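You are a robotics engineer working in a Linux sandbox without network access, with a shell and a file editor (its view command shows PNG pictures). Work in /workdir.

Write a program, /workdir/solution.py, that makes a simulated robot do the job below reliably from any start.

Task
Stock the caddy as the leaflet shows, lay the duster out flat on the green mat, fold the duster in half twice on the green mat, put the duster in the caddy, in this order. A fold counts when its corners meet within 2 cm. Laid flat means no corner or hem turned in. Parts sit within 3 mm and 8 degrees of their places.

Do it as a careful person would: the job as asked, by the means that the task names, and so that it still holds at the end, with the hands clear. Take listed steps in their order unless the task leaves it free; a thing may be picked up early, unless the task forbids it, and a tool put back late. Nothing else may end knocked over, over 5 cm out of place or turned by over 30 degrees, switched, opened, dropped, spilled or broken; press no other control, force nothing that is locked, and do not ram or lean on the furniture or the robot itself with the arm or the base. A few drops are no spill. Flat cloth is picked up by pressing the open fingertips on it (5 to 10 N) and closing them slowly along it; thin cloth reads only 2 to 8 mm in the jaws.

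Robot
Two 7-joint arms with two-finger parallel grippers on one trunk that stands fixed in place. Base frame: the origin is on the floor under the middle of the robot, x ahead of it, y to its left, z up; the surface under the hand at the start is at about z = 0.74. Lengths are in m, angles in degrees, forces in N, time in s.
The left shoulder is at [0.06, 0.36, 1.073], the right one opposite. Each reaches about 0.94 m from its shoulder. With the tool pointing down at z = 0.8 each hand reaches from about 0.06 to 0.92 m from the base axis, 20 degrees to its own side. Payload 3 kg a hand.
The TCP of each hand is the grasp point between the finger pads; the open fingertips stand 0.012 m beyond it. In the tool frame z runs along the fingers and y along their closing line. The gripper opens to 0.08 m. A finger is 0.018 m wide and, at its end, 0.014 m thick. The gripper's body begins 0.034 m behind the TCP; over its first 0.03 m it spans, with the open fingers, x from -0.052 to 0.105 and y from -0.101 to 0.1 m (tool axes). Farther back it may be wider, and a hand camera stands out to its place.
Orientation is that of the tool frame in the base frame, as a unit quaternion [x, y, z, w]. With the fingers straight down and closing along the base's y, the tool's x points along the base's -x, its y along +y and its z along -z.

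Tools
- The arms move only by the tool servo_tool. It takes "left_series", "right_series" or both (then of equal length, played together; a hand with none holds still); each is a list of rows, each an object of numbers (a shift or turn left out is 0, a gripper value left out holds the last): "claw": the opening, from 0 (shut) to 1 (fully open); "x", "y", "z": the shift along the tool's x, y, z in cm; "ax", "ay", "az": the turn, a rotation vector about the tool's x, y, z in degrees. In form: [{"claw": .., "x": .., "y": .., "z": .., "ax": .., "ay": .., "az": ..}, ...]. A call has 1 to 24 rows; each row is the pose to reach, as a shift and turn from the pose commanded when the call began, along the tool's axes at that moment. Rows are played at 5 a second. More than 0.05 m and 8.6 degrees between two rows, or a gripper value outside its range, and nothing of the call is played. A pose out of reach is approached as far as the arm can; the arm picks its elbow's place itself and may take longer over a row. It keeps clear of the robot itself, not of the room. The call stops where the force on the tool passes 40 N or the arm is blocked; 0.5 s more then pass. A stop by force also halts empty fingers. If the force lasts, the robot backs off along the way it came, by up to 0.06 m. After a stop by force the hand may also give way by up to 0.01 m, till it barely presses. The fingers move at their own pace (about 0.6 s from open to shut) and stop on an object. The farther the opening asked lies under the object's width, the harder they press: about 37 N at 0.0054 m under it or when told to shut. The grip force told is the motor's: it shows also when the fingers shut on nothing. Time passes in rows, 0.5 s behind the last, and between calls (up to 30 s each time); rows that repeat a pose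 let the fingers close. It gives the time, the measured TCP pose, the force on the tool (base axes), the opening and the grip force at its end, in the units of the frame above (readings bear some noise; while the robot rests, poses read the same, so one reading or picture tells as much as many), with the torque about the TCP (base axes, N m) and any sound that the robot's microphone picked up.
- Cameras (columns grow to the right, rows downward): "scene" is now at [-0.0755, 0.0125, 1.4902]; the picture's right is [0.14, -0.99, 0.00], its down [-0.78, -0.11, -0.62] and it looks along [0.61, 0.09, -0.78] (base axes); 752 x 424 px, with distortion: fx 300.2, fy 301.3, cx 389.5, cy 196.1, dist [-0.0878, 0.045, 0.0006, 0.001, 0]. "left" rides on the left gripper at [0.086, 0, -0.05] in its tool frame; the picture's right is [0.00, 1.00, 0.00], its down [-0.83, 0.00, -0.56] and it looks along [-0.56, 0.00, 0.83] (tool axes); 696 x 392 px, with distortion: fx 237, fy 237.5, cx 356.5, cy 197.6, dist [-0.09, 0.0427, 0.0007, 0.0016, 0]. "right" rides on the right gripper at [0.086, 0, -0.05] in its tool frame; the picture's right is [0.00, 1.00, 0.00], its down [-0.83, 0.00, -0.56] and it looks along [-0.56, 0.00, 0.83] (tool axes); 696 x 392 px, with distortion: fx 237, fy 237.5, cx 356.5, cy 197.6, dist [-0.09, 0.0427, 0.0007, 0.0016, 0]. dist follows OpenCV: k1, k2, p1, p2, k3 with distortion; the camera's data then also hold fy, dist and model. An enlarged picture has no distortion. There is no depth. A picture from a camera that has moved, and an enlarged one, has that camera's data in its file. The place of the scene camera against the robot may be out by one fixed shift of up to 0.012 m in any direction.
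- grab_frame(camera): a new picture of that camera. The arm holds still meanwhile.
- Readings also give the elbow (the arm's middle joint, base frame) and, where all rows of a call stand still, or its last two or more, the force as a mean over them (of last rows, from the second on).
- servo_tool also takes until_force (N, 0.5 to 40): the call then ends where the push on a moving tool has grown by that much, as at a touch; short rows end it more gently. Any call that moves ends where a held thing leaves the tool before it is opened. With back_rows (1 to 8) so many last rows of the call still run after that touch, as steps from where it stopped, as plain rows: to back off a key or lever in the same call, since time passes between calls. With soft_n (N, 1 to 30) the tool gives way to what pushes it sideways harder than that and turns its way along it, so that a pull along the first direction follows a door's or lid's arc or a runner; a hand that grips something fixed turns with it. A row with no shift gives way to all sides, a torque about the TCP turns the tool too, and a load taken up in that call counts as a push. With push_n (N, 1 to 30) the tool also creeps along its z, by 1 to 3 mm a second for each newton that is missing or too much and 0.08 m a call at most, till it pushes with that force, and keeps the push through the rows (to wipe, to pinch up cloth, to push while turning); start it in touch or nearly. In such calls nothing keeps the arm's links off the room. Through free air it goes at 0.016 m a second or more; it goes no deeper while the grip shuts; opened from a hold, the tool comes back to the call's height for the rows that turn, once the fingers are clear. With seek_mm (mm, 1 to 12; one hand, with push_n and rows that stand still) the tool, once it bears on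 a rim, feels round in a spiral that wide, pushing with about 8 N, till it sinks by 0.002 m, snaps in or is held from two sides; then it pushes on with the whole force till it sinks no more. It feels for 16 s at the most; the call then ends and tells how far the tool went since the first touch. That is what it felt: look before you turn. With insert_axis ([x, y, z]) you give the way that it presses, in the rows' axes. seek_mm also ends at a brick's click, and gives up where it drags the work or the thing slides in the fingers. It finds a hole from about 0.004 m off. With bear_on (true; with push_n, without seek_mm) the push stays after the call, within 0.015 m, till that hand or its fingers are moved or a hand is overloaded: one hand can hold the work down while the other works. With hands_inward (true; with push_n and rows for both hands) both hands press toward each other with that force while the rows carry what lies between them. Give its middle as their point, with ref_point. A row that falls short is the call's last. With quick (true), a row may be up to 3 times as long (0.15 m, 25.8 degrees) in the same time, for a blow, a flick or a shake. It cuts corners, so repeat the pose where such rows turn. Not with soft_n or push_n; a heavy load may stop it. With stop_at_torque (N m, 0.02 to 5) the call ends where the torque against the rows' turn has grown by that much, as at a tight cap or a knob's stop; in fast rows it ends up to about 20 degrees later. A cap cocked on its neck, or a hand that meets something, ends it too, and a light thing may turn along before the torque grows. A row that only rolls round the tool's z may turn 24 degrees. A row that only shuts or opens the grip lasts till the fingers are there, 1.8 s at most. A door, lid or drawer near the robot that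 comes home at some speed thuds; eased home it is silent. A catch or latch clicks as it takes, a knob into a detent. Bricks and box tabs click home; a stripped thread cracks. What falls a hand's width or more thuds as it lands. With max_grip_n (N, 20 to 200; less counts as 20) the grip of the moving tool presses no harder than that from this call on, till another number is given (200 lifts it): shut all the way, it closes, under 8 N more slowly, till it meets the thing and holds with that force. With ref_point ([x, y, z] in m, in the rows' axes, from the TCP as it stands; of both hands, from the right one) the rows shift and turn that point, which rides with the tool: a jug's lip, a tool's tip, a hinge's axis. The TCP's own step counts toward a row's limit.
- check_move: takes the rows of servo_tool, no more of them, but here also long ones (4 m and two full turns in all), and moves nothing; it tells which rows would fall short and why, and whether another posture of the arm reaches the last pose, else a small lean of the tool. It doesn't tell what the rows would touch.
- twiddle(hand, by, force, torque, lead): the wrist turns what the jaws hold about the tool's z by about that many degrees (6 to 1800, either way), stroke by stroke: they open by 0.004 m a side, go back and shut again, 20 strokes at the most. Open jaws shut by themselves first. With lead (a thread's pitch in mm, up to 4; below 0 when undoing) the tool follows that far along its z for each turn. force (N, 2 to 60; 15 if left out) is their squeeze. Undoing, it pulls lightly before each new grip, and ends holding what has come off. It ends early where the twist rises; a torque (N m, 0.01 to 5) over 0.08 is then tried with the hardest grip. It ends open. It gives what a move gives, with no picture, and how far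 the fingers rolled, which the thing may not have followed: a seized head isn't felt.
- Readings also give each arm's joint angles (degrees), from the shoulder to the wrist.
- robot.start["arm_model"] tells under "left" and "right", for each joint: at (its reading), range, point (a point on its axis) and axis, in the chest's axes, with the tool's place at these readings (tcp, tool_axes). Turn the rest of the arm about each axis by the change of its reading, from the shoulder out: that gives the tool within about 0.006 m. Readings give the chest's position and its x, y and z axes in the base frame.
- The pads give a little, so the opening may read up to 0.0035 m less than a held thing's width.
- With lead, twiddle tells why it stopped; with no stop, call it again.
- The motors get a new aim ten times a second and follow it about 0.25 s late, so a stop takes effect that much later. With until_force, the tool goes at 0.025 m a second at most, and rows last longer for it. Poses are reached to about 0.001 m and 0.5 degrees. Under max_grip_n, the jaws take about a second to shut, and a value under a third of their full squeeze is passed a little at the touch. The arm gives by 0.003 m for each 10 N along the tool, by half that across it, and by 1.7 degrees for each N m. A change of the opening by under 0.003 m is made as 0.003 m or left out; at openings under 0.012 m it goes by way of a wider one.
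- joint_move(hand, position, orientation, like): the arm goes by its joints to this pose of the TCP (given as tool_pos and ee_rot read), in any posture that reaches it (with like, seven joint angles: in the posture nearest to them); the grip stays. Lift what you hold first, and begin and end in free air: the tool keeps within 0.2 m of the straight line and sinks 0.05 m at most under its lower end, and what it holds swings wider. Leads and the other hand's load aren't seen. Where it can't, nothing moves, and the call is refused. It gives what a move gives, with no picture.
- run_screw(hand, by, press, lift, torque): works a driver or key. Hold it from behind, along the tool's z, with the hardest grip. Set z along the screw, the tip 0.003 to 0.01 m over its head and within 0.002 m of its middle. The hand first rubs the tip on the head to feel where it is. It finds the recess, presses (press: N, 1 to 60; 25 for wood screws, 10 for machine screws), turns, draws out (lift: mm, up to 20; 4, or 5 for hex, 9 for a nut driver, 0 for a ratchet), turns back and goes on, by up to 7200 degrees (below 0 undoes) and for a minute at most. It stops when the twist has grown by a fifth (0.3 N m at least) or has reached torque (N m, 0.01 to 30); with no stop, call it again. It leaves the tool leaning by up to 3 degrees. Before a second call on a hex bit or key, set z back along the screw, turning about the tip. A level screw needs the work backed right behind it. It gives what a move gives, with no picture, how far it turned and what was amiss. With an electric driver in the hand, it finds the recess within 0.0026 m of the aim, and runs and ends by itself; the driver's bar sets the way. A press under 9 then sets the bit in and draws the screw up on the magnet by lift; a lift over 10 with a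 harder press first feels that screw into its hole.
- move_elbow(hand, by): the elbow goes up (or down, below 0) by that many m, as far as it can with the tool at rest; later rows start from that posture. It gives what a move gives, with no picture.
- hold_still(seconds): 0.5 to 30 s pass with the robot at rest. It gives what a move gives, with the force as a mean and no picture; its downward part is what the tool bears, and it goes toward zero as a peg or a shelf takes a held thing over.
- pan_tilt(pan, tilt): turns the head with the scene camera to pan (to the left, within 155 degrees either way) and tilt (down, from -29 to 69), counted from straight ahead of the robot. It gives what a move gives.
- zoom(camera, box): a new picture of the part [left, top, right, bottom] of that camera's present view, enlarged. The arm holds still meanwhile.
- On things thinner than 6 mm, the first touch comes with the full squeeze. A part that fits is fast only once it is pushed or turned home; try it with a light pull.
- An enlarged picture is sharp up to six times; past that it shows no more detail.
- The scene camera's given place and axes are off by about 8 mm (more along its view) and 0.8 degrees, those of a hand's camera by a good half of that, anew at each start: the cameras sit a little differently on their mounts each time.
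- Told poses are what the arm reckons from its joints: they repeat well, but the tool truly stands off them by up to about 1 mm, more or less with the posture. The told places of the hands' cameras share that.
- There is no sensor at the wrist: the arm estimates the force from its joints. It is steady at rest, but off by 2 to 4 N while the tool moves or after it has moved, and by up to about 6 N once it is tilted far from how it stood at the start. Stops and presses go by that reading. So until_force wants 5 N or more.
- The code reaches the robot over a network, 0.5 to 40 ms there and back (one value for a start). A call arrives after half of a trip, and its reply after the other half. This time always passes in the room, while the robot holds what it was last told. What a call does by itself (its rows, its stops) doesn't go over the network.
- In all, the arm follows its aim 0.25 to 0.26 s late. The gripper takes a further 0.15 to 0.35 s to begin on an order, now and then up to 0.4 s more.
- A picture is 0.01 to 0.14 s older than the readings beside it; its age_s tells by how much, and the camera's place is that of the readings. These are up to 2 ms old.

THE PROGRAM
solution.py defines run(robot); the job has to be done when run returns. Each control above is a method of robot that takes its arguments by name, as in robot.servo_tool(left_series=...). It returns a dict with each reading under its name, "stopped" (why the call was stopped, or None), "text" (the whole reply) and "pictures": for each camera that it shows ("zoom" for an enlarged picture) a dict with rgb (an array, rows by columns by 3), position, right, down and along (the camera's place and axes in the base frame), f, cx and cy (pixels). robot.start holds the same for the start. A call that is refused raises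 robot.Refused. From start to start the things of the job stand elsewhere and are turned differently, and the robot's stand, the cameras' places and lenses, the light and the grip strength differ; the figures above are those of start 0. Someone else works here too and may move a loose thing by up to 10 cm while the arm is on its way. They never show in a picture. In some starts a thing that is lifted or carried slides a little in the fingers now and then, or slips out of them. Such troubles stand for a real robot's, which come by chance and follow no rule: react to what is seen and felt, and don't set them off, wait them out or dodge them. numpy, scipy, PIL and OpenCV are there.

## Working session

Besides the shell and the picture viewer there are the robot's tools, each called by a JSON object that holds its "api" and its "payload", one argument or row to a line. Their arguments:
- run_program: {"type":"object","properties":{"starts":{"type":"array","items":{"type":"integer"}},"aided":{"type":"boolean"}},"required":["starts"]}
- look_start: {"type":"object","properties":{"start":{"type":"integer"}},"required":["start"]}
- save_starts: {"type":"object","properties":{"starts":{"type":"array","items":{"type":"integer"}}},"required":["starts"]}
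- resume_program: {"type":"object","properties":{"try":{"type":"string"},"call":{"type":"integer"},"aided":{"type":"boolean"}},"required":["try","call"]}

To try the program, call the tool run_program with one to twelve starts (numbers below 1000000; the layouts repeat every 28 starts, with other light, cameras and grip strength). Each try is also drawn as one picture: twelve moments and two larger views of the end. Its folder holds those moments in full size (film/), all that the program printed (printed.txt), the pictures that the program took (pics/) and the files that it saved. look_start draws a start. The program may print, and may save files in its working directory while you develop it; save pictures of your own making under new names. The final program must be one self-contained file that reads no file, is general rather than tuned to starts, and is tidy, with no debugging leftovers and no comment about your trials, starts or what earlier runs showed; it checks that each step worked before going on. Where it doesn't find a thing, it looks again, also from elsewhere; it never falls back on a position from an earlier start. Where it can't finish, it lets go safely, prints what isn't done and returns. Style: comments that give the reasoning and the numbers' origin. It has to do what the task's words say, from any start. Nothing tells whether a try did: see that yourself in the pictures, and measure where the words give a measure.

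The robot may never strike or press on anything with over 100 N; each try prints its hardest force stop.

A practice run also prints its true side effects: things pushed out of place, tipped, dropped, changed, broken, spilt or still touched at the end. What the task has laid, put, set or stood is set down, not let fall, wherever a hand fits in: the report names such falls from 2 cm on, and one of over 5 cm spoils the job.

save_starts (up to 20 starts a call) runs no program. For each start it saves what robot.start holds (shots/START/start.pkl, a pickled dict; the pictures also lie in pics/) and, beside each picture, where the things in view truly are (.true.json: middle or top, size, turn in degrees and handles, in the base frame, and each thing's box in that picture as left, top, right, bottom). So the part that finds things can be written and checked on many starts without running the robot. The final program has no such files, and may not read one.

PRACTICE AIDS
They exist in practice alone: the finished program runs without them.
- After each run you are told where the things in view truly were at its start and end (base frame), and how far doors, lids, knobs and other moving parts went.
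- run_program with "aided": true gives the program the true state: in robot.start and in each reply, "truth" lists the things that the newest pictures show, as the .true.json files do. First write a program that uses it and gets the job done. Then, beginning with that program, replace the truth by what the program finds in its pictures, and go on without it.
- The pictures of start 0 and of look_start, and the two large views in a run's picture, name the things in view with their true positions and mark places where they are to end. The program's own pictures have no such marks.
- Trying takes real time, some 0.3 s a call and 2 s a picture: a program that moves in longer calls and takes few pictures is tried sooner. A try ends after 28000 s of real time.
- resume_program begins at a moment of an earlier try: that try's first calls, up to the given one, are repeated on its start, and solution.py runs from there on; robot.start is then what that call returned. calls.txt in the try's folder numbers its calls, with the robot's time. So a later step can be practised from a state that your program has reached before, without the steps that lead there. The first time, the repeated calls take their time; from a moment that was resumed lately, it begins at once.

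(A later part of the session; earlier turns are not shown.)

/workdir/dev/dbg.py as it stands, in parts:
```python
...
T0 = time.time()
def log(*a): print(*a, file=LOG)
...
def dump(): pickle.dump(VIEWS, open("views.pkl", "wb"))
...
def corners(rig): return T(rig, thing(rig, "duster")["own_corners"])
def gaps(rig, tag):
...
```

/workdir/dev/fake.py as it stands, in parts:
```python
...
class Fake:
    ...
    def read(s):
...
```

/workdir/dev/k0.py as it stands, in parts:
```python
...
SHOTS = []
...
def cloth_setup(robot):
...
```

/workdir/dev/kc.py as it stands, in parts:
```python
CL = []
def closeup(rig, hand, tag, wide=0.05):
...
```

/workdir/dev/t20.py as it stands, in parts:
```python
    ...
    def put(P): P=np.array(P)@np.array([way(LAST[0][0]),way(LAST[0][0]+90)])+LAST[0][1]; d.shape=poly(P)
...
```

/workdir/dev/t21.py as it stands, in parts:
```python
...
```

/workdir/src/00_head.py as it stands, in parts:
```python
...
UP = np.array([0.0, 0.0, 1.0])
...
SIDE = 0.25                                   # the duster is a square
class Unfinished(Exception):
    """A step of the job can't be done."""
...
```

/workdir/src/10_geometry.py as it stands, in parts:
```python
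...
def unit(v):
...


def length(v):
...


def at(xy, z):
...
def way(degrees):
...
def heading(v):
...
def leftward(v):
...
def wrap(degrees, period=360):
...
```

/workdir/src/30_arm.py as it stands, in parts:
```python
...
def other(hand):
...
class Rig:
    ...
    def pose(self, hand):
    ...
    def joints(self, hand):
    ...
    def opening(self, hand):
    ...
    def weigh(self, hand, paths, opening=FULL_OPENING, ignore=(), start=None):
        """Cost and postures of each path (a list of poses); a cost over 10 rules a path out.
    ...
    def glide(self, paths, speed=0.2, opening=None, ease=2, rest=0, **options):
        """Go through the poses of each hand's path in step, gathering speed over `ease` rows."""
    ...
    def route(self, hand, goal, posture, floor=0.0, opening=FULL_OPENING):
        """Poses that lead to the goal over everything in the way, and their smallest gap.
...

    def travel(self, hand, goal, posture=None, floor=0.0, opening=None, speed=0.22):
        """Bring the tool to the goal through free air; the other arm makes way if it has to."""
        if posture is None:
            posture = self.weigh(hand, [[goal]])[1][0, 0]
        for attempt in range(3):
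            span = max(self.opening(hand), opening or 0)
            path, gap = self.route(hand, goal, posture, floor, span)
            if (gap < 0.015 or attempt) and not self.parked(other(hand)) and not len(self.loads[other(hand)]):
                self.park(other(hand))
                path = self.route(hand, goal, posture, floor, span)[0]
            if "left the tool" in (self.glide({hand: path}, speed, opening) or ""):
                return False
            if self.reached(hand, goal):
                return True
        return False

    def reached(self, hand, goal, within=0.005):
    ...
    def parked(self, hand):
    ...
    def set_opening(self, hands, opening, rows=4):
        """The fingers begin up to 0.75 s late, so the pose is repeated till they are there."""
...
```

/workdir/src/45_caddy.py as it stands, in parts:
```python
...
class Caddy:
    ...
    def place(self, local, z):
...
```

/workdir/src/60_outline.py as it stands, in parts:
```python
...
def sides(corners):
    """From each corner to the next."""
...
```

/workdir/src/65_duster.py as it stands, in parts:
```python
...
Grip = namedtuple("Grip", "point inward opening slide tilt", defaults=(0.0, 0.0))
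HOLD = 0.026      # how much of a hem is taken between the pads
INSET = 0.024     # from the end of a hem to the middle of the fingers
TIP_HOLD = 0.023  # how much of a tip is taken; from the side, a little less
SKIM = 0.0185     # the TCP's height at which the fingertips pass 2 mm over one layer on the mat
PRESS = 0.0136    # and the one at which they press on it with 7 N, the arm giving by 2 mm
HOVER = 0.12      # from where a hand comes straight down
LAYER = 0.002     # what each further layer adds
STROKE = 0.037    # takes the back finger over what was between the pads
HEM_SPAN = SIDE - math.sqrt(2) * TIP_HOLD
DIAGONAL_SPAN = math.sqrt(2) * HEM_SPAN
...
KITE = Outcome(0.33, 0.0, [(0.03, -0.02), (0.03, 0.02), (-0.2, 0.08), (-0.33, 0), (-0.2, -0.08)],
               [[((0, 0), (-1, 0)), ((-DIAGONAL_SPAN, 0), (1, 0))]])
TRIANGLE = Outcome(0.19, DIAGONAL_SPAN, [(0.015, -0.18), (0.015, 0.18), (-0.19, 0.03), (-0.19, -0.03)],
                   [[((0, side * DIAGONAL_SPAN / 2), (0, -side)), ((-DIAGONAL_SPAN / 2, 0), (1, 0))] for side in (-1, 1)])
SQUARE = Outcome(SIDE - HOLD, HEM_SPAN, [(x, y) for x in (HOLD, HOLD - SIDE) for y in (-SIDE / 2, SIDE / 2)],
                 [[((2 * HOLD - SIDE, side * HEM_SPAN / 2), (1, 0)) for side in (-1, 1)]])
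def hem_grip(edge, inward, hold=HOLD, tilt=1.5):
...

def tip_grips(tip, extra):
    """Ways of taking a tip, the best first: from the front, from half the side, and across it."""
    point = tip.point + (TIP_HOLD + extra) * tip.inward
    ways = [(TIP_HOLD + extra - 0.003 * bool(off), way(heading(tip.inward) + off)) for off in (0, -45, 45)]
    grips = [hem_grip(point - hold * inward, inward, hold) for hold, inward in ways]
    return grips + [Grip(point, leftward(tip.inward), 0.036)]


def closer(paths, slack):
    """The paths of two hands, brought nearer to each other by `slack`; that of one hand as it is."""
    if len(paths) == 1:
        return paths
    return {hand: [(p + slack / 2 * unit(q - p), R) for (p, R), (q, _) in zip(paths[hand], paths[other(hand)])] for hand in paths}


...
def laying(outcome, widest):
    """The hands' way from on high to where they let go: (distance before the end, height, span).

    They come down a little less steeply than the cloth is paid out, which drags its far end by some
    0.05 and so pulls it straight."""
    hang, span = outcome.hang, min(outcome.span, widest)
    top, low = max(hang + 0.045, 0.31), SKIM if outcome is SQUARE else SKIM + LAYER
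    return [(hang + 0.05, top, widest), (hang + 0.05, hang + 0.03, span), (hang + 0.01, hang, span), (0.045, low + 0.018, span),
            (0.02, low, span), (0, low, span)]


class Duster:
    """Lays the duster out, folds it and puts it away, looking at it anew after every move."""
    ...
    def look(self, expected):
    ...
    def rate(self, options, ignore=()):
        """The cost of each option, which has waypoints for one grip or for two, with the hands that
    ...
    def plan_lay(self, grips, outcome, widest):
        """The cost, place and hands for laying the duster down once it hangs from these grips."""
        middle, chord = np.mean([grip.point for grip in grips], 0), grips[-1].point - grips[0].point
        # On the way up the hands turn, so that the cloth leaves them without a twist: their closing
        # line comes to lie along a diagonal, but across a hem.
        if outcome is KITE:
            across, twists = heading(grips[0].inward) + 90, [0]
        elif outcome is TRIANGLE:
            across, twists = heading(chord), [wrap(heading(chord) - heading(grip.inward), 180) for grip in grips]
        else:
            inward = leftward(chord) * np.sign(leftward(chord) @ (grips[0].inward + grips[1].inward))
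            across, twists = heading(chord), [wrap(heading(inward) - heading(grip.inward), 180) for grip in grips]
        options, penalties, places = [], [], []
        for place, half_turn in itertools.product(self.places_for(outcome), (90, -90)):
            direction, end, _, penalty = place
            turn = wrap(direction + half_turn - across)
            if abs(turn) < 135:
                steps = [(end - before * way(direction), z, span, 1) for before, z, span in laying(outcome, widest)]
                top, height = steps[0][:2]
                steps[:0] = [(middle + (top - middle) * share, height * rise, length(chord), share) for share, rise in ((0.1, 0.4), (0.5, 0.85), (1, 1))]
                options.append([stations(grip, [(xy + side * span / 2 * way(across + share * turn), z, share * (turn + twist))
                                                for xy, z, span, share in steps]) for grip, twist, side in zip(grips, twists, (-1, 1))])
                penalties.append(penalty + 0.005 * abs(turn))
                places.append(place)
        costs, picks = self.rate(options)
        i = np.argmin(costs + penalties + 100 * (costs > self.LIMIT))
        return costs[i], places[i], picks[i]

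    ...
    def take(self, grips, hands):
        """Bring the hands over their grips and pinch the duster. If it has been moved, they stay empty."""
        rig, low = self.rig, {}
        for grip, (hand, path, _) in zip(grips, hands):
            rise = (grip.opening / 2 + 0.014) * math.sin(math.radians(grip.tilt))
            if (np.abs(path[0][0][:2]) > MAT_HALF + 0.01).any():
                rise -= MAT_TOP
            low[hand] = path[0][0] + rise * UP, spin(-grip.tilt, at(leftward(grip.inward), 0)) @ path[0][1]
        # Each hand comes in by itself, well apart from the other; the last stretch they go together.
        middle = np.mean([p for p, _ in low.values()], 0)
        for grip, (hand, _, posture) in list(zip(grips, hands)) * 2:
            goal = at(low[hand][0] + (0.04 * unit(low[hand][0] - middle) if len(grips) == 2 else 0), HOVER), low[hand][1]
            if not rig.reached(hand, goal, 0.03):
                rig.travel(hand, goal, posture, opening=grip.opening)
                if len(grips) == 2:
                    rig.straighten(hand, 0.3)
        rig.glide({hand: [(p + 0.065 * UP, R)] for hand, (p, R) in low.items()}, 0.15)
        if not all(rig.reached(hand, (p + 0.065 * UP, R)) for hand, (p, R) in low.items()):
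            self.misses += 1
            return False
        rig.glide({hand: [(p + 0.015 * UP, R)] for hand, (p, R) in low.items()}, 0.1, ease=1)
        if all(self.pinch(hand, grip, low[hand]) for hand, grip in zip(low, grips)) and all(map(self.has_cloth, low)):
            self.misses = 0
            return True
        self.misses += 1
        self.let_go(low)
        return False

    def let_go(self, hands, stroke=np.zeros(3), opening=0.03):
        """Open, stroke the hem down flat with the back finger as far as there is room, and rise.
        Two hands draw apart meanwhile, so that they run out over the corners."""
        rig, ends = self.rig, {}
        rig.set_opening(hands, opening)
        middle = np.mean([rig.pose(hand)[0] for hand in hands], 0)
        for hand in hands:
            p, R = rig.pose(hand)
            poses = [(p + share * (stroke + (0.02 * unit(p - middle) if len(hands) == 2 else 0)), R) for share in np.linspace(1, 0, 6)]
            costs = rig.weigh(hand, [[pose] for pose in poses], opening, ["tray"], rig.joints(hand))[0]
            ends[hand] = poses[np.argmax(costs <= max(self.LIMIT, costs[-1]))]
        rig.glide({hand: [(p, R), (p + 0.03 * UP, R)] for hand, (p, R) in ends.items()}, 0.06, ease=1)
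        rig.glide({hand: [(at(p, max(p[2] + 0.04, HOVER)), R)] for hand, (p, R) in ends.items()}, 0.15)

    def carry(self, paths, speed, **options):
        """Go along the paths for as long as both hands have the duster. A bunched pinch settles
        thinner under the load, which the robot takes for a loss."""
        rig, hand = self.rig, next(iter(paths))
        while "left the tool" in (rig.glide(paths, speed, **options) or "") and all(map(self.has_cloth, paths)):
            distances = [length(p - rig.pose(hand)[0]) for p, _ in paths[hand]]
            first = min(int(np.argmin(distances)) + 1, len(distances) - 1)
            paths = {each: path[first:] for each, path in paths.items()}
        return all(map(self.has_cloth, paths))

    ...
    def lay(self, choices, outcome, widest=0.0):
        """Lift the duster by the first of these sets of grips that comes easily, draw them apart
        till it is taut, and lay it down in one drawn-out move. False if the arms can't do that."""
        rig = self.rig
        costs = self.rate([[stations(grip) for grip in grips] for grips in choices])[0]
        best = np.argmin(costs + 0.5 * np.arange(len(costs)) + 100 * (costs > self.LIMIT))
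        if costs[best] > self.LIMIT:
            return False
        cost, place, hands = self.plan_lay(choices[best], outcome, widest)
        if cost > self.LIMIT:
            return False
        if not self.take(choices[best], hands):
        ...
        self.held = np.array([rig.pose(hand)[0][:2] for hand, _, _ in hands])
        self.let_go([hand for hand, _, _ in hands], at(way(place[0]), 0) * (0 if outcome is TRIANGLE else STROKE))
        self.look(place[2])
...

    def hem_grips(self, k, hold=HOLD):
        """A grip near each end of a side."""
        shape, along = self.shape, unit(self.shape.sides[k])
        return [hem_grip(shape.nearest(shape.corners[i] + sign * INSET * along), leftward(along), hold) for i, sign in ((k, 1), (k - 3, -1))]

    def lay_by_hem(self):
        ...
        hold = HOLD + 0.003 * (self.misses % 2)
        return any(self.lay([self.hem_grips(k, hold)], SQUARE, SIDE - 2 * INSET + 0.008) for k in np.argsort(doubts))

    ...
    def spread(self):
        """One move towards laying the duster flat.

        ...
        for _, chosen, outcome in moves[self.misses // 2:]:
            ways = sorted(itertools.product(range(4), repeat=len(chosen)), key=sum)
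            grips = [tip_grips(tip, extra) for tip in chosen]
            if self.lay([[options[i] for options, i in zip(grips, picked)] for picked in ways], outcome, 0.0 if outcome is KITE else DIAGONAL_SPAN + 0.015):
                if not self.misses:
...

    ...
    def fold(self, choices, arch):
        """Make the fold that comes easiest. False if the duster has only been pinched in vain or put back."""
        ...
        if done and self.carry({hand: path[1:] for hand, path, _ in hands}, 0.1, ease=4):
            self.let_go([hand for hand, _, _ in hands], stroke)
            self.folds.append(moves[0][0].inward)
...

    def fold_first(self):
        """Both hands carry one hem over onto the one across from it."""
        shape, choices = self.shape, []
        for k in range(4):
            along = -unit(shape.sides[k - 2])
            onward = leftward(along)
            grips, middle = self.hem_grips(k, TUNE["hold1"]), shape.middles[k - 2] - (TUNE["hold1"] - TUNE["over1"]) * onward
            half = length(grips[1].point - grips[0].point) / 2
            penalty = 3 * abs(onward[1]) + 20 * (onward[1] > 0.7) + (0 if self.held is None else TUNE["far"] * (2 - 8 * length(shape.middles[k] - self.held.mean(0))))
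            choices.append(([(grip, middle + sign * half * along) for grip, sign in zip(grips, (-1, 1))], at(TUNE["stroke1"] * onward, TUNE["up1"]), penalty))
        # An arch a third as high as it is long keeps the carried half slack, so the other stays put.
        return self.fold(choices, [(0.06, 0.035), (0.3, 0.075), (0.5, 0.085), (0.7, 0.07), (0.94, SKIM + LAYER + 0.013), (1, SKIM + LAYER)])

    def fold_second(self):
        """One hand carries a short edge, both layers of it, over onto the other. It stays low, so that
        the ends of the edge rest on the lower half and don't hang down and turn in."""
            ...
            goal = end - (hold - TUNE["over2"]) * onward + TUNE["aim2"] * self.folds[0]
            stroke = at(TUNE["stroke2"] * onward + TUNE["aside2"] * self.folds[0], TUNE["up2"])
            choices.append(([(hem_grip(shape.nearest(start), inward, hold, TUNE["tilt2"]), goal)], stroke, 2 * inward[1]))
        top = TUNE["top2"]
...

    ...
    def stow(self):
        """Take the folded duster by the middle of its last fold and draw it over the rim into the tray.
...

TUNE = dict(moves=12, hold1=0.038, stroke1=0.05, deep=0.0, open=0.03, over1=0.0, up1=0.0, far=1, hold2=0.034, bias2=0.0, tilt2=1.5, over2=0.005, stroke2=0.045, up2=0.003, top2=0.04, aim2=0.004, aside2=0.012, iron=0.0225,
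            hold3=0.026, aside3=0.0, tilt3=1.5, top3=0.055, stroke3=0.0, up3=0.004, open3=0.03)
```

View /workdir/view/m.png

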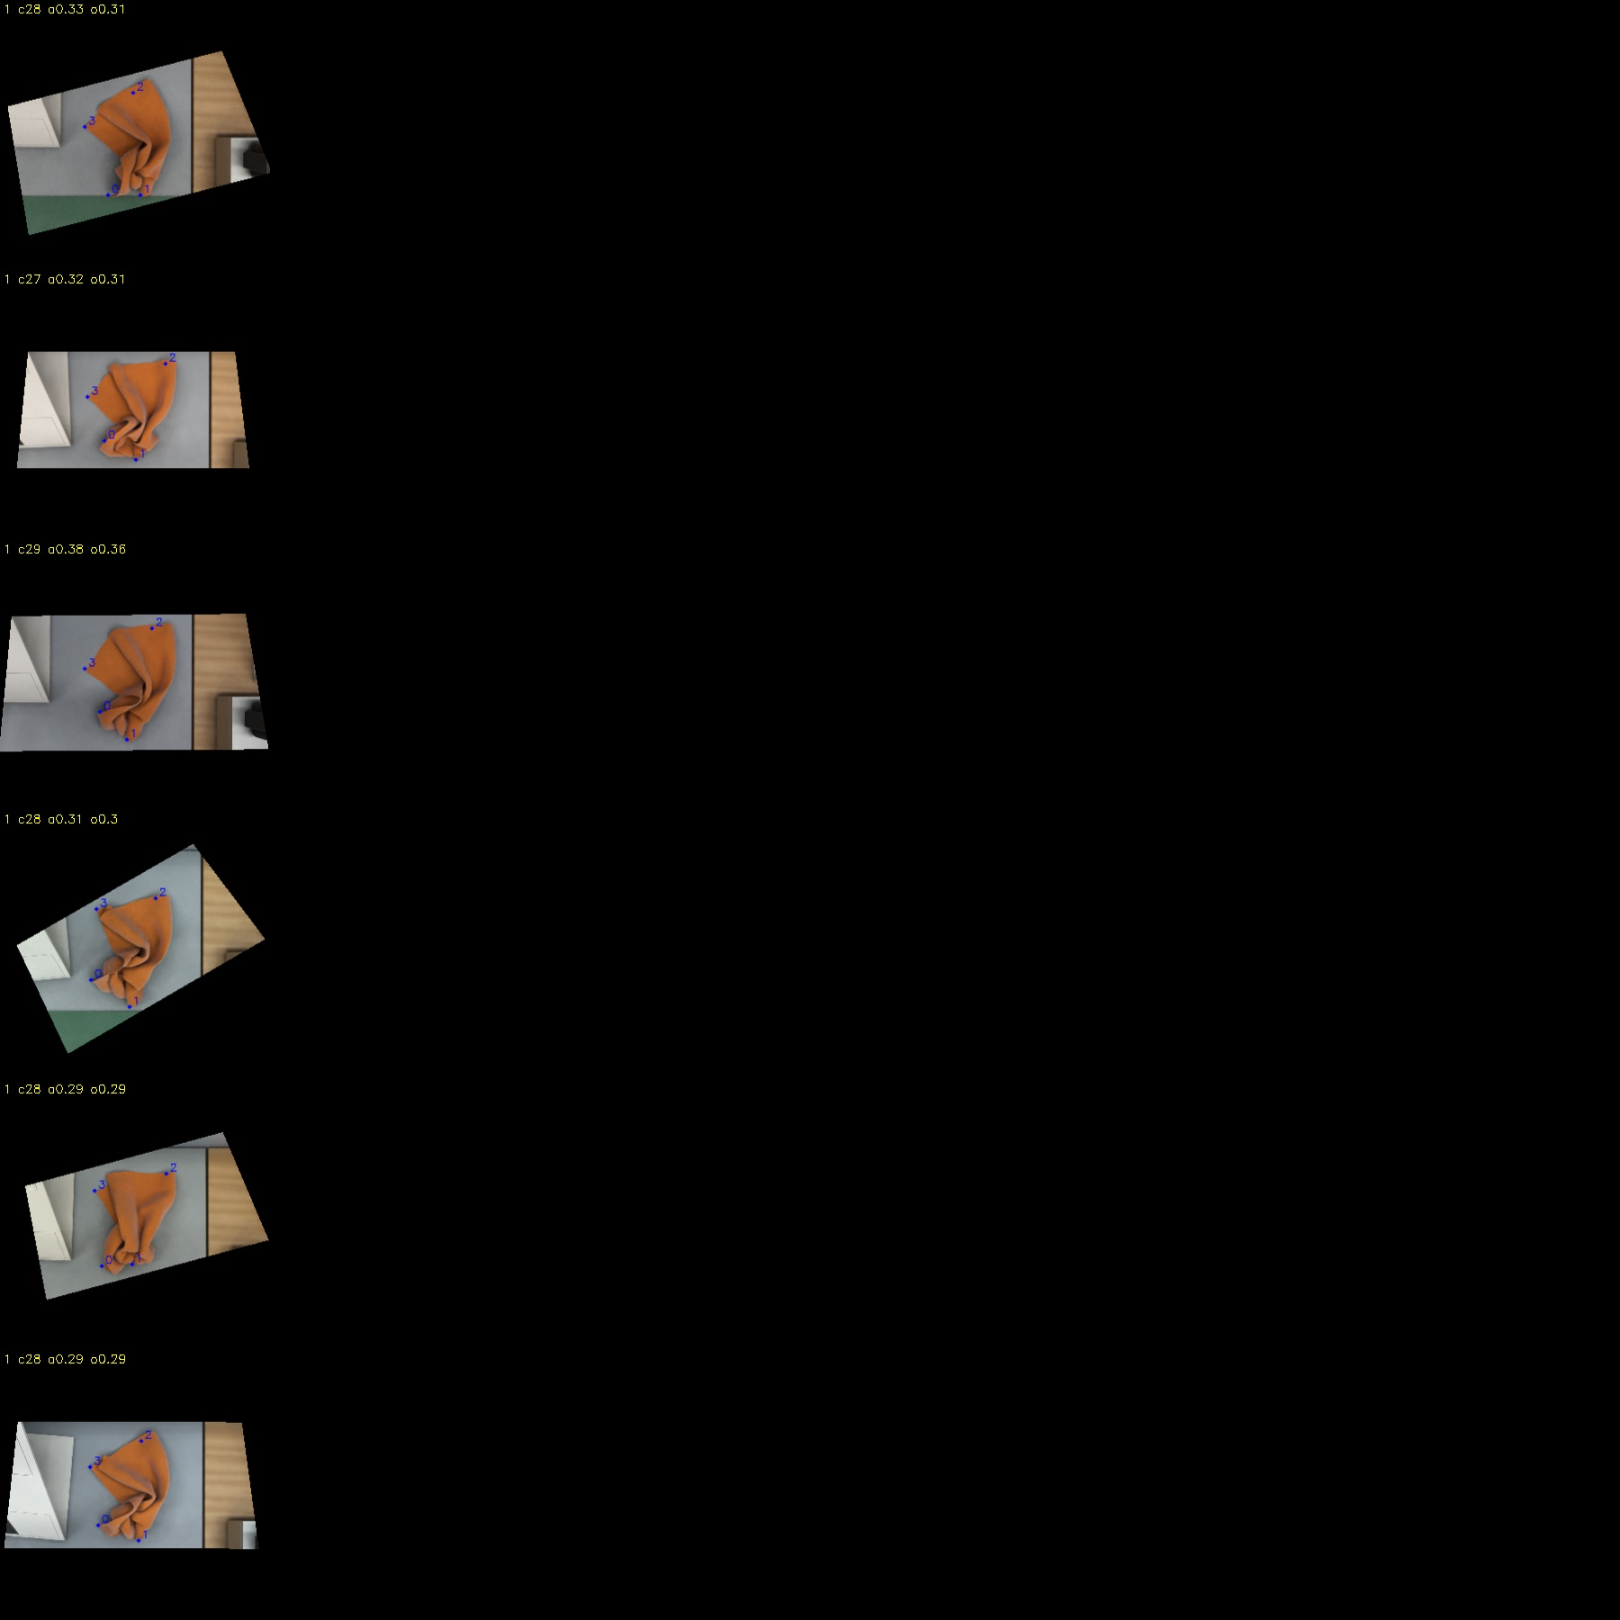

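```bash
cd /workdir && cp -r src src_bak_055 && python3 - <<'E'
p='src/65_duster.py'; s=open(p).read()
def rep(a,b,n=1):
    global s
    assert s.count(a)>=1, a
    s=s.replace(a,b)
rep('''TIP_HOLD = 0.023  # how much of a tip is taken; from the side, a little less
''','''TIP_HOLD = 0.03   # from a tip to the middle of the fingers
''')
rep('''STROKE = 0.037    # takes the back finger over what was between the pads
''','''RAISED = 0.03     # a hem that is let go this high isn't creased by the fingertips, and falls out flat
LEAN = 0.018      # by how much it then falls forward
''')
rep('''def tip_grips(tip, extra):
    """Ways of taking a tip, the best first: from the front, from half the side, and across it."""
    point = tip.point + (TIP_HOLD + extra) * tip.inward
    ways = [(TIP_HOLD + extra - 0.003 * bool(off), way(heading(tip.inward) + off)) for off in (0, -45, 45)]
    grips = [hem_grip(point - hold * inward, inward, hold) for hold, inward in ways]
    return grips + [Grip(point, leftward(tip.inward), 0.036)]
''','''def tip_grips(tip, depth):
    """Ways of taking a tip, the best first. Creases last, so the fingers raise a ridge that runs out
    to the tip: one that ran across it would turn the corner in for good."""
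    return [Grip(tip.point + (depth + abs(off) / 4000) * tip.inward, way(heading(tip.inward) + 90 + off), 0.036) for off in (0, -25, 25, -50, 50, 90)]
''')
rep('''    They come down a little less steeply than the cloth is paid out, which drags its far end by some
    0.05 and so pulls it straight."""
    hang, span = outcome.hang, min(outcome.span, widest)
    top, low = max(hang + 0.045, 0.31), SKIM if outcome is SQUARE else SKIM + LAYER
    return [(hang + 0.05, top, widest), (hang + 0.05, hang + 0.03, span), (hang + 0.01, hang, span), (0.045, low + 0.018, span),
            (0.02, low, span), (0, low, span)]
''','''    At first they come down less steeply than the cloth is paid out, which drags its far end by some
    0.04 and so pulls it straight. Then they go more steeply, so that it is slack when they let go."""
    hang, span = outcome.hang, min(outcome.span, widest)
    return [(hang + 0.04, max(hang + 0.045, 0.31), widest), (hang + 0.04, hang + 0.03, span), (hang + 0.01, hang, span), (0.064, 0.135, span),
            (0.035, 0.07, span), (LEAN, SKIM + RAISED, span)]
''')
rep('''        # On the way up the hands turn, so that the cloth leaves them without a twist: their closing
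        # line comes to lie along a diagonal, but across a hem.
        if outcome is KITE:
            across, twists = heading(grips[0].inward) + 90, [0]
        elif outcome is TRIANGLE:
            across, twists = heading(chord), [wrap(heading(chord) - heading(grip.inward), 180) for grip in grips]
        else:
            inward = leftward(chord) * np.sign(leftward(chord) @ (grips[0].inward + grips[1].inward))
            across, twists = heading(chord), [wrap(heading(inward) - heading(grip.inward), 180) for grip in grips]
''','''        # On the way up two hands turn till their pads lie in line, so that the cloth leaves them without a twist.
        across = heading(grips[0].inward if outcome is KITE else chord)
        twists = [0 if outcome is KITE else wrap(across + 90 - heading(grip.inward), 180) for grip in grips]
''')
rep('''            if abs(turn) < 135:
''','''            # A hem is turned over, so that what was doubled in the jaws comes to lie on top; one tip leads.
            flipped = way(direction - turn) @ (self.shape.middle - middle) > 0
            if abs(turn) < 135 and (flipped or not grips[0].slide):
''')
rep('''penalties.append(penalty + 0.005 * abs(turn))''','''penalties.append(penalty + 0.005 * abs(turn) + (0 if outcome is TRIANGLE else 1.5 * (flipped == (outcome is KITE))))''')
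rep('''        costs, picks = self.rate(options)
        i = np.argmin(costs + penalties''','''        if not options:
            return np.inf, None, None
        costs, picks = self.rate(options)
        i = np.argmin(costs + penalties''')
a=s.index('    def let_go('); b=s.index('    def carry(')
s=s[:a]+'''    def let_go(self, hands, stroke=(), opening=0.04):
        """Open, make the stroke (a list of shifts) as far as there is room for it, and rise."""
        rig = self.rig
        rig.set_opening(hands, opening)
        paths = {hand: [(p + shift, R) for shift in (np.zeros(3), *stroke)] for hand in hands for p, R in [rig.pose(hand)]}
        costs = np.max([rig.weigh(hand, [[pose] for pose in path], opening, ["tray"], rig.joints(hand))[0] for hand, path in paths.items()], 0)
        count = np.cumprod(costs <= max(self.LIMIT, costs[0])).sum()
        paths = {hand: path[:count] + [(path[count - 1][0] + 0.03 * UP, path[0][1])] for hand, path in paths.items()}
        rig.glide(paths, 0.06, ease=1)
        rig.glide({hand: [(at(path[-1][0], max(path[-1][0][2] + 0.01, HOVER)), path[0][1])] for hand, path in paths.items()}, 0.15)

'''+s[b:]
rep('''def closer(paths''','''def hem_stroke(onward):
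    """After a hem has been let go from on high, the back finger pushes it over, if it hasn't fallen, and
    then skims over it: where the jaws had doubled it, its edge stands up."""
    return [at(ahead * onward, -down) for ahead, down in ((0.026, 0), (0.032, RAISED), (0.044, RAISED), (0.051, RAISED), (0.058, RAISED))]


def closer(paths''')
rep('''at(way(place[0]), 0) * (0 if outcome is TRIANGLE else STROKE))''','''hem_stroke(way(place[0]))[:None if choices[best][0].slide else 1])''')
rep('''    def hem_grips(self, k, hold=HOLD):''','''    def hem_grips(self, k, hold=HOLD):''')
rep('''sign * INSET * along''','''sign * TUNE["inset"] * along''')
rep('''SIDE - 2 * INSET + 0.008)''','''SIDE - 2 * TUNE["inset"] + 0.006)''')
rep('''            ways = sorted(itertools.product(range(4), repeat=len(chosen)), key=sum)
            grips = [tip_grips(tip, extra) for tip in chosen]
''','''            ways = sorted(itertools.product(range(6), repeat=len(chosen)), key=sum)
            grips = [tip_grips(tip, (TUNE["tipS"] if outcome is SQUARE else TUNE["tipK"]) + extra) for tip in chosen]
''')
rep('''costs + 0.5 * np.arange(len(costs))''','''costs + 3 * np.linspace(0, 1, len(costs)) ** 0.5''')
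a=s.index('    def fold_first('); b=s.index('    def fold_second(')
s=s[:a]+'''    def fold_first(self):
        """Both hands carry one hem over onto the one across from it."""
        shape, choices = self.shape, []
        for k in range(4):
            along = -unit(shape.sides[k - 2])
            onward = leftward(along)
            grips, middle = self.hem_grips(k, TUNE["hold1"]), shape.middles[k - 2] - (TUNE["hold1"] + LEAN - TUNE["over1"]) * onward
            half = length(grips[1].point - grips[0].point) / 2 + 0.0015
            penalty = 3 * abs(onward[1]) + 20 * (onward[1] > 0.7) + (0 if self.held is None else TUNE["same"] * length(shape.middles[k] - self.held.mean(0)))
            choices.append(([(grip, middle + sign * half * along) for grip, sign in zip(grips, (-1, 1))], hem_stroke(onward), penalty))
        # An arch a third as high as it is long keeps the carried half slack, so the other stays put.
        low = SKIM + LAYER + RAISED
        return self.fold(choices, [(0.06, 0.035), (0.3, 0.075), (0.5, 0.085), (0.75, 0.075), (0.95, low + 0.01), (1, low)])

'''+s[b:]
rep('''            stroke = at(TUNE["stroke2"] * onward + TUNE["aside2"] * self.folds[0], TUNE["up2"])
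''','''            stroke = [share * at(TUNE["stroke2"] * onward + TUNE["aside2"] * self.folds[0], TUNE["up2"]) for share in (0.5, 0.75, 1)]
''')
rep('''self.let_go([hand for hand, _, _ in hands], stroke)''','''self.let_go([hand for hand, _, _ in hands], stroke, 0.04 if len(hands) == 2 else 0.03)''')
rep('hold1=0.038, stroke1=0.05,','hold1=0.024, inset=0.035, tipS=0.026, tipK=0.035, same=30,')
rep('''            if not rig.reached(hand, goal, 0.03):
                rig.travel(hand, goal, posture, opening=grip.opening)
''','''            if not rig.reached(hand, goal, 0.03):
                rig.travel(hand, goal, posture, opening=grip.opening, alone=len(grips) == 1)
''')
open(p,'w').write(s)
p='src/30_arm.py'; s=open(p).read()
rep('''opening=None, speed=0.22):
        """Bring the tool to the goal through free air; the other arm makes way if it has to."""''','''opening=None, speed=0.22, alone=True):
        """Bring the tool to the goal through free air. The other arm makes way: at once if this one
        is to work alone, and else if it has to."""''')
rep('''            path, gap = self.route(hand, goal, posture, floor, span)
            if (gap < 0.015 or attempt) and not self.parked(other(hand)) and not len(self.loads[other(hand)]):''','''            path, gap = self.route(hand, goal, posture, floor, span)
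            if (alone or gap < 0.015 or attempt) and not self.parked(other(hand)) and not len(self.loads[other(hand)]):''')
open(p,'w').write(s)
E
cat > dev/k9.py <<'E'
import os
def variant():
    for i in range(1000):
        try: os.mkdir("/workdir/ctr/%d" % i); return i
        except FileExistsError: pass
_sm = Duster.smooth
def sm(self, k):
    log("        smooth", k, (self.shape.corners[k] * 1000).round()); return _sm(self, k)
Duster.smooth = sm
_tk = Duster.take
def tk(self, grips, hands):
    r = _tk(self, grips, hands)
    if r and grips[0].slide:
        for h, _, _ in hands: closeup(self.rig, h, "%d %s w%.1f" % (len(SHOTS), h, 1000 * self.rig.opening(h)), 0.05)
        gaps(self.rig, "        pinched")
    return r
Duster.take = tk
def run(robot):
    try:
        lines = open("/workdir/dev/variants.txt").read().strip().split("\n"); V = variant() % len(lines); log("VARIANT", V, lines[V]); TUNE.update(eval("dict(%s)" % lines[V]))
        rig, s = cloth_setup(robot); d = Duster(rig, s); d.look([0.28, -0.02]); hems = 0
        for _ in range(8):
            hems = hems + 1 if d.shape.area > 0.75 * SIDE ** 2 else 0
            d.spread()
            if hems and not d.misses and d.shape.area > 0.96 * SIDE ** 2: break
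        else: raise Unfinished("not flat")
        log("FLAT", rig.n)
        if d.fold_first() or d.fold_first():
            log("FOLD1", rig.n, d.folds[0])
            if d.fold_second() or d.fold_second():
                log("FOLD2", rig.n, d.folds[1]); d.stow(); log("STOWED", rig.n)
    except Unfinished as e: log("UNFINISHED", e); print(e)
    finally: dump(); log("real %.0f" % (time.time() - T0))
E
printf 'inset=0.035\ninset=0.024\n' > dev/variants.txt; cat dev/t20.py; ./mk.sh dev/dbg.py dev/k0.py dev/kc.py dev/k9.py; python3 dev/t20.py 4 23 2 2>&1 | tail -40 | cut -c1-200
```

```text
exec(open('/workdir/dev/t21.py').read().split("if __name__")[0])
LEAF={0:(.278,-2),2:(.236,-5),8:(.222,-3),7:(.264,-1),14:(.266,0),15:(.28,-3),23:(.262,-1),4:(.276,-1),22:(.236,-3),19:(.23,4),1:(.238,3),3:(.248,0)}
def poly(P):
    P=np.array(P,float); return Shape(np.concatenate([np.linspace(P[i-1],P[i],int(length(P[i]-P[i-1])*1000),endpoint=False) for i in range(len(P))]),True,None)
def setup2(n):
    F,rig,s=setup(n); x,t=LEAF[n]; axes=spin(t)@spin(20,[0,1,0])
    rig.solids['leaflet']=Solid([x,0.29,0]+axes@[0.03,0,0.142],[0.03,0.24,0.145],axes); return F,rig,s
for n in map(int,sys.argv[1:]):
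    F,rig,s=setup2(n); d=Duster(rig,s)
    d.look=lambda e: None; d.unmoved=lambda *a: True; d.has_cloth=lambda h: True
    _c=d.plan_lay; LAST=[None]; rig.n=0; os.chdir('/tmp')
    if hasattr(S,'LAST'): S.LAST.update(im=np.zeros((300,300,3),np.uint8),K=np.random.rand(4,3))
    def ch(g,o,sp):
        t=time.time(); r=_c(g,o,sp); LAST[0]=r[1] or LAST[0]
        print('   plan',o.hang,'cost %.1f'%r[0],r[1] and (r[1][0],r[1][2].round(3).tolist(),round(float(r[1][3]),1)),[(h,(path[0][0][:2]*1000).round().tolist(),round(heading(path[0][1][:,0])),(path[-1][0][:2]*1000).round().tolist()) for h,path,q in r[2] or []],'%.1fs'%(time.time()-t)); return r
    d.plan_lay=ch; print(n)
    _f=d.plan_fold
    def pf(*a):
        r=_f(*a); print('   fold cost %.1f'%r[0],[(h,(path[0][0][:2]*1000).round().tolist(),round(heading(path[0][1][:,0])),(path[-1][0][:2]*1000).round().tolist()) for h,path,q in r[2]]); return r
    d.plan_fold=pf
    def put(P): P=np.array(P)@np.array([way(LAST[0][0]),way(LAST[0][0]+90)])+LAST[0][1]; d.shape=poly(P)
    def half():
        C=d.shape.corners; f=d.folds[-1]; d.shape=poly(C+np.maximum(0,(d.shape.middle-C)@f)[:,None]*f)
    try:
        SQ=np.array(SQUARE.outline)[[0,1,3,2]]
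        d.shape=poly([[.2,-.02],[.25,-.1],[.38,-.08],[.33,.04]]); d.spread()
        put([(0.023, 0), (-0.1,0.03),(-0.25, 0.07), (-0.325, 0), (-0.26, -0.06)]); d.spread()
        put([(0,-.175),(0,.175),(-.175,0)]); d.spread()
        put(SQ); d.spread(); put(SQ); print('  sq',d.lies_open()); d.smooth(0); d.smooth(2); d.fold_first()
        half(); d.fold_second(); half(); d.iron(); _r=d.rate; d.rate=lambda *a:(lambda r:(print('   stow',r[0].round(1)),r)[1])(_r(*a)); d.stow(); print('  t',F.t,F.short[:5])
    except (Unfinished,IndexError) as e: print(repr(e),F.short[-6:],rig.pose("right")[0],rig.pose("left")[0])
   plan 0.224 cost 4.9 (258, [0.0, -0.009], 0.9) [('left', [-81.0, 117.0], 125, [-118.0, -67.0]), ('right', [126.0, 73.0], -148, [85.0, -110.0])] 3.9s
  sq True
   fold cost 15.9 [('right', [113.0, 87.0], 168, [72.0, -109.0]), ('left', [-64.0, 124.0], 168, [-107.0, -71.0])]
IndexError('list index out of range') [] [0.155  0.0916 0.12  ] [-0.9595  0.8294  0.32  ]
23
   plan 0.33 cost 0.1 (210, [0.0, 0.0], 0.0) [('left', [246.0, -34.0], -148, [-114.0, -66.0])] 2.5s
   plan 0.19 cost 0.0 (135, [0.06, -0.04], 1.6) [('right', [-120.0, -67.0], -147, [-93.0, -95.0]), ('left', [121.0, 70.0], -150, [115.0, 113.0])] 4.1s
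   plan 0.224 cost 1.3 (174, [0.009, 0.018], 1.0) [('right', [99.0, -79.0], -69, [-82.0, -77.0]), ('left', [110.0, 115.0], 45, [-61.0, 130.0])] 5.1s
   plan 0.224 cost 3.8 (180, [0.0, 0.009], 0.8) [('right', [115.0, -84.0], -96, [-81.0, -84.0]), ('left', [134.0, 95.0], 84, [-81.0, 102.0])] 2.3s
Traceback (most recent call last):
  File "/workdir/dev/t20.py", line 29, in <module>
    put(SQ); d.spread(); put(SQ); print('  sq',d.lies_open()); d.smooth(0); d.smooth(2); d.fold_first()
             ~~~~~~~~^^
  File "/workdir/solution.py", line 1819, in spread
    if self.shape.area > 0.75 * SIDE ** 2 and self.misses < 4 and self.lay_by_hem():
                                                                  ~~~~~~~~~~~~~~~^^
  File "/workdir/solution.py", line 1799, in lay_by_hem
    return any(self.lay([self.hem_grips(k, hold)], SQUARE, SIDE - 2 * TUNE["inset"] + 0.006) for k in np.argsort(doubts))
  File "/workdir/solution.py", line 1799, in <genexpr>
    return any(self.lay([self.hem_grips(k, hold)], SQUARE, SIDE - 2 * TUNE["inset"] + 0.006) for k in np.argsort(doubts))
               ~~~~~~~~^^^^^^^^^^^^^^^^^^^^^^^^^^^^^^^^^^^^^^^^^^^^^^^^^^^^^^^^^^^^^^^^^^^^^
  File "/workdir/solution.py", line 1766, in lay
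    if not self.take(choices[best], hands):
           ~~~~~~~~~^^^^^^^^^^^^^^^^^^^^^^
  File "/workdir/solution.py", line 2109, in tk
    for h, _, _ in hands: closeup(self.rig, h, "%d %s w%.1f" % (len(SHOTS), h, 1000 * self.rig.opening(h)), 0.05)
                          ~~~~~~~^^^^^^^^^^^^^^^^^^^^^^^^^^^^^^^^^^^^^^^^^^^^^^^^^^^^^^^^^^^^^^^^^^^^^^^^^^^^^^^^
  File "/workdir/solution.py", line 2086, in closeup
    v = rig.look(hand); p, R = rig.pose(hand)
  File "/workdir/solution.py", line 382, in look
    return self.view(camera, self.call("grab_frame", camera=camera)["pictures"][camera])
                             ~~~~~~~~~^^^^^^^^^^^^^^^^^^^^^^^^^^^^^
  File "/workdir/solution.py", line 2074, in c3
    r = _c3(self, name, **k)
  File "/workdir/solution.py", line 1966, in call
    r = _call(self, name, **k)
  File "/workdir/solution.py", line 351, in call
    reply = getattr(self.robot, name)(**arguments)
            ~~~~~~~^^^^^^^^^^^^^^^^^^
AttributeError: 'Fake' object has no attribute 'grab_frame'
```

```bash
cd /workdir && sed -i 's/^for n in map(int,sys.argv\[1:\]):/S.closeup=lambda *a: None; S.gaps=lambda *a: None\nfor n in map(int,sys.argv[1:]):/; s/ d.smooth(0); d.smooth(2); d.fold_first()/ d.fold_first()/; s/ d.iron();//' dev/t20.py && python3 dev/t20.py 4 23 2 0 14 2>&1 | tail -60 | cut -c1-190
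```

```text
4
   plan 0.33 cost 0.0 (150, [0.0, 0.0], 0.0) [('right', [240.0, -33.0], -173, [-114.0, 66.0])] 2.4s
   plan 0.19 cost 0.0 (60, [0.04, -0.02], 5.5) [('left', [-118.0, 70.0], 153, [-52.0, 114.0]), ('right', [121.0, -70.0], -30, [202.0, -33.0])] 4.4s
   plan 0.224 cost 4.9 (258, [0.0, -0.009], 0.9) [('right', [9.0, -73.0], -119, [85.0, -110.0]), ('left', [-51.0, 122.0], 129, [-118.0, -67.0])] 4.8s
   plan 0.224 cost 13.6 (258, [0.0, -0.009], 0.9) [('right', [112.0, 86.0], 168, [74.0, -108.0]), ('left', [-64.0, 123.0], 168, [-108.0, -69.0])] 2.2s
   plan 0.224 cost 4.9 (258, [0.0, -0.009], 0.9) [('left', [-81.0, 117.0], 125, [-118.0, -67.0]), ('right', [126.0, 73.0], -148, [85.0, -110.0])] 3.8s
  sq True
   fold cost 15.9 [('right', [113.0, 87.0], 168, [72.0, -109.0]), ('left', [-64.0, 124.0], 168, [-107.0, -71.0])]
IndexError('list index out of range') [] [ 0.0793 -0.1352  0.12  ] [-0.1238 -0.0921  0.12  ]
23
   plan 0.33 cost 0.1 (210, [0.0, 0.0], 0.0) [('left', [246.0, -34.0], -148, [-114.0, -66.0])] 2.4s
   plan 0.19 cost 0.0 (135, [0.06, -0.04], 1.6) [('right', [-120.0, -67.0], -147, [-93.0, -95.0]), ('left', [121.0, 70.0], -150, [115.0, 113.0])] 4.4s
   plan 0.224 cost 1.3 (174, [0.009, 0.018], 1.0) [('right', [99.0, -79.0], -69, [-82.0, -77.0]), ('left', [110.0, 115.0], 45, [-61.0, 130.0])] 5.2s
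   plan 0.224 cost 3.8 (180, [0.0, 0.009], 0.8) [('right', [115.0, -84.0], -96, [-81.0, -84.0]), ('left', [134.0, 95.0], 84, [-81.0, 102.0])] 2.3s
  sq True
   fold cost 5.7 [('right', [117.0, -81.0], -90, [-83.0, -82.0]), ('left', [117.0, 99.0], -90, [-83.0, 100.0])]
   fold cost 0.1 [('right', [-63.0, 121.0], 180, [-67.0, -87.0])]
   stow [2.3]
  t 241.699999999996 [(120.6, 'left', 0.003), (120.8, 'left', 0.009), (121.5, 'left', 0.004), (121.7, 'left', 0.012), (121.9, 'left', 0.018)]
2
   plan 0.33 cost 0.0 (225, [0.0, 0.0], 0.1) [('left', [255.0, -38.0], -108, [-93.0, -93.0])] 2.4s
   plan 0.19 cost 0.0 (135, [0.06, -0.04], 2.4) [('right', [-98.0, -96.0], -132, [-93.0, -95.0]), ('left', [99.0, 99.0], -135, [115.0, 113.0])] 4.1s
   plan 0.224 cost 1.1 (174, [-0.009, 0.018], 1.1) [('right', [99.0, -79.0], -69, [-100.0, -77.0]), ('left', [110.0, 115.0], 45, [-79.0, 130.0])] 5.3s
   plan 0.224 cost 4.8 (180, [-0.009, 0.009], 1.0) [('right', [97.0, -84.0], -96, [-90.0, -84.0]), ('left', [116.0, 95.0], 84, [-90.0, 102.0])] 2.3s
  sq True
   fold cost 5.8 [('right', [108.0, -81.0], -90, [-92.0, -82.0]), ('left', [108.0, 99.0], 90, [-92.0, 100.0])]
   fold cost 0.1 [('right', [-72.0, 121.0], 0, [-76.0, -87.0])]
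   stow [2.3]
  t 242.49999999999596 [(122.0, 'left', 0.003), (122.2, 'left', 0.009), (122.4, 'left', 0.012), (122.6, 'left', 0.013), (154.3, 'left', 0.011)]
0
   plan 0.33 cost 0.0 (210, [0.0, 0.0], 0.0) [('left', [240.0, -33.0], 7, [-114.0, -66.0])] 2.5s
   plan 0.19 cost 0.0 (300, [-0.02, 0.02], 0.5) [('right', [-120.0, -67.0], -147, [-112.0, -114.0]), ('left', [121.0, 70.0], 30, [142.0, 33.0])] 4.5s
   plan 0.224 cost 0.0 (12, [0.0, 0.0], 0.0) [('left', [-50.0, 73.0], 121, [58.0, 118.0]), ('right', [-112.0, -122.0], -125, [101.0, -85.0])] 4.8s
   plan 0.224 cost 0.0 (12, [0.0, 0.0], 0.0) [('left', [-132.0, 64.0], 102, [60.0, 108.0]), ('right', [-95.0, -112.0], -78, [99.0, -74.0])] 2.1s
  sq True
   fold cost 0.0 [('left', [-133.0, 64.0], 102, [62.0, 107.0]), ('right', [-96.0, -112.0], -78, [100.0, -72.0])]
   fold cost 0.1 [('right', [38.0, 122.0], -168, [85.0, -80.0])]
   stow [2.3]
  t 241.59999999999604 []
14
   plan 0.33 cost 0.2 (210, [0.0, 0.0], 0.0) [('left', [240.0, -33.0], -173, [-114.0, -66.0])] 2.5s
   plan 0.19 cost 0.0 (60, [0.02, -0.02], 1.7) [('right', [-120.0, -67.0], -147, [182.0, -33.0]), ('left', [121.0, 70.0], 30, [-72.0, 114.0])] 4.3s
   plan 0.224 cost 0.1 (0, [0.027, -0.027], 0.4) [('right', [-11.0, -73.0], -119, [108.0, -131.0]), ('left', [-71.0, 122.0], 129, [108.0, 77.0])] 4.7s
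   plan 0.224 cost 0.0 (0, [0.027, -0.027], 0.4) [('left', [-89.0, 63.0], 90, [108.0, 66.0]), ('right', [-89.0, -117.0], -90, [108.0, -120.0])] 2.1s
  sq True
   fold cost 0.0 [('left', [-90.0, 63.0], 90, [110.0, 64.0]), ('right', [-90.0, -117.0], -90, [110.0, -118.0])]
   fold cost 4.3 [('left', [89.0, 85.0], 0, [94.0, -123.0])]
   stow [2.3]
  t 235.89999999999628 []
```

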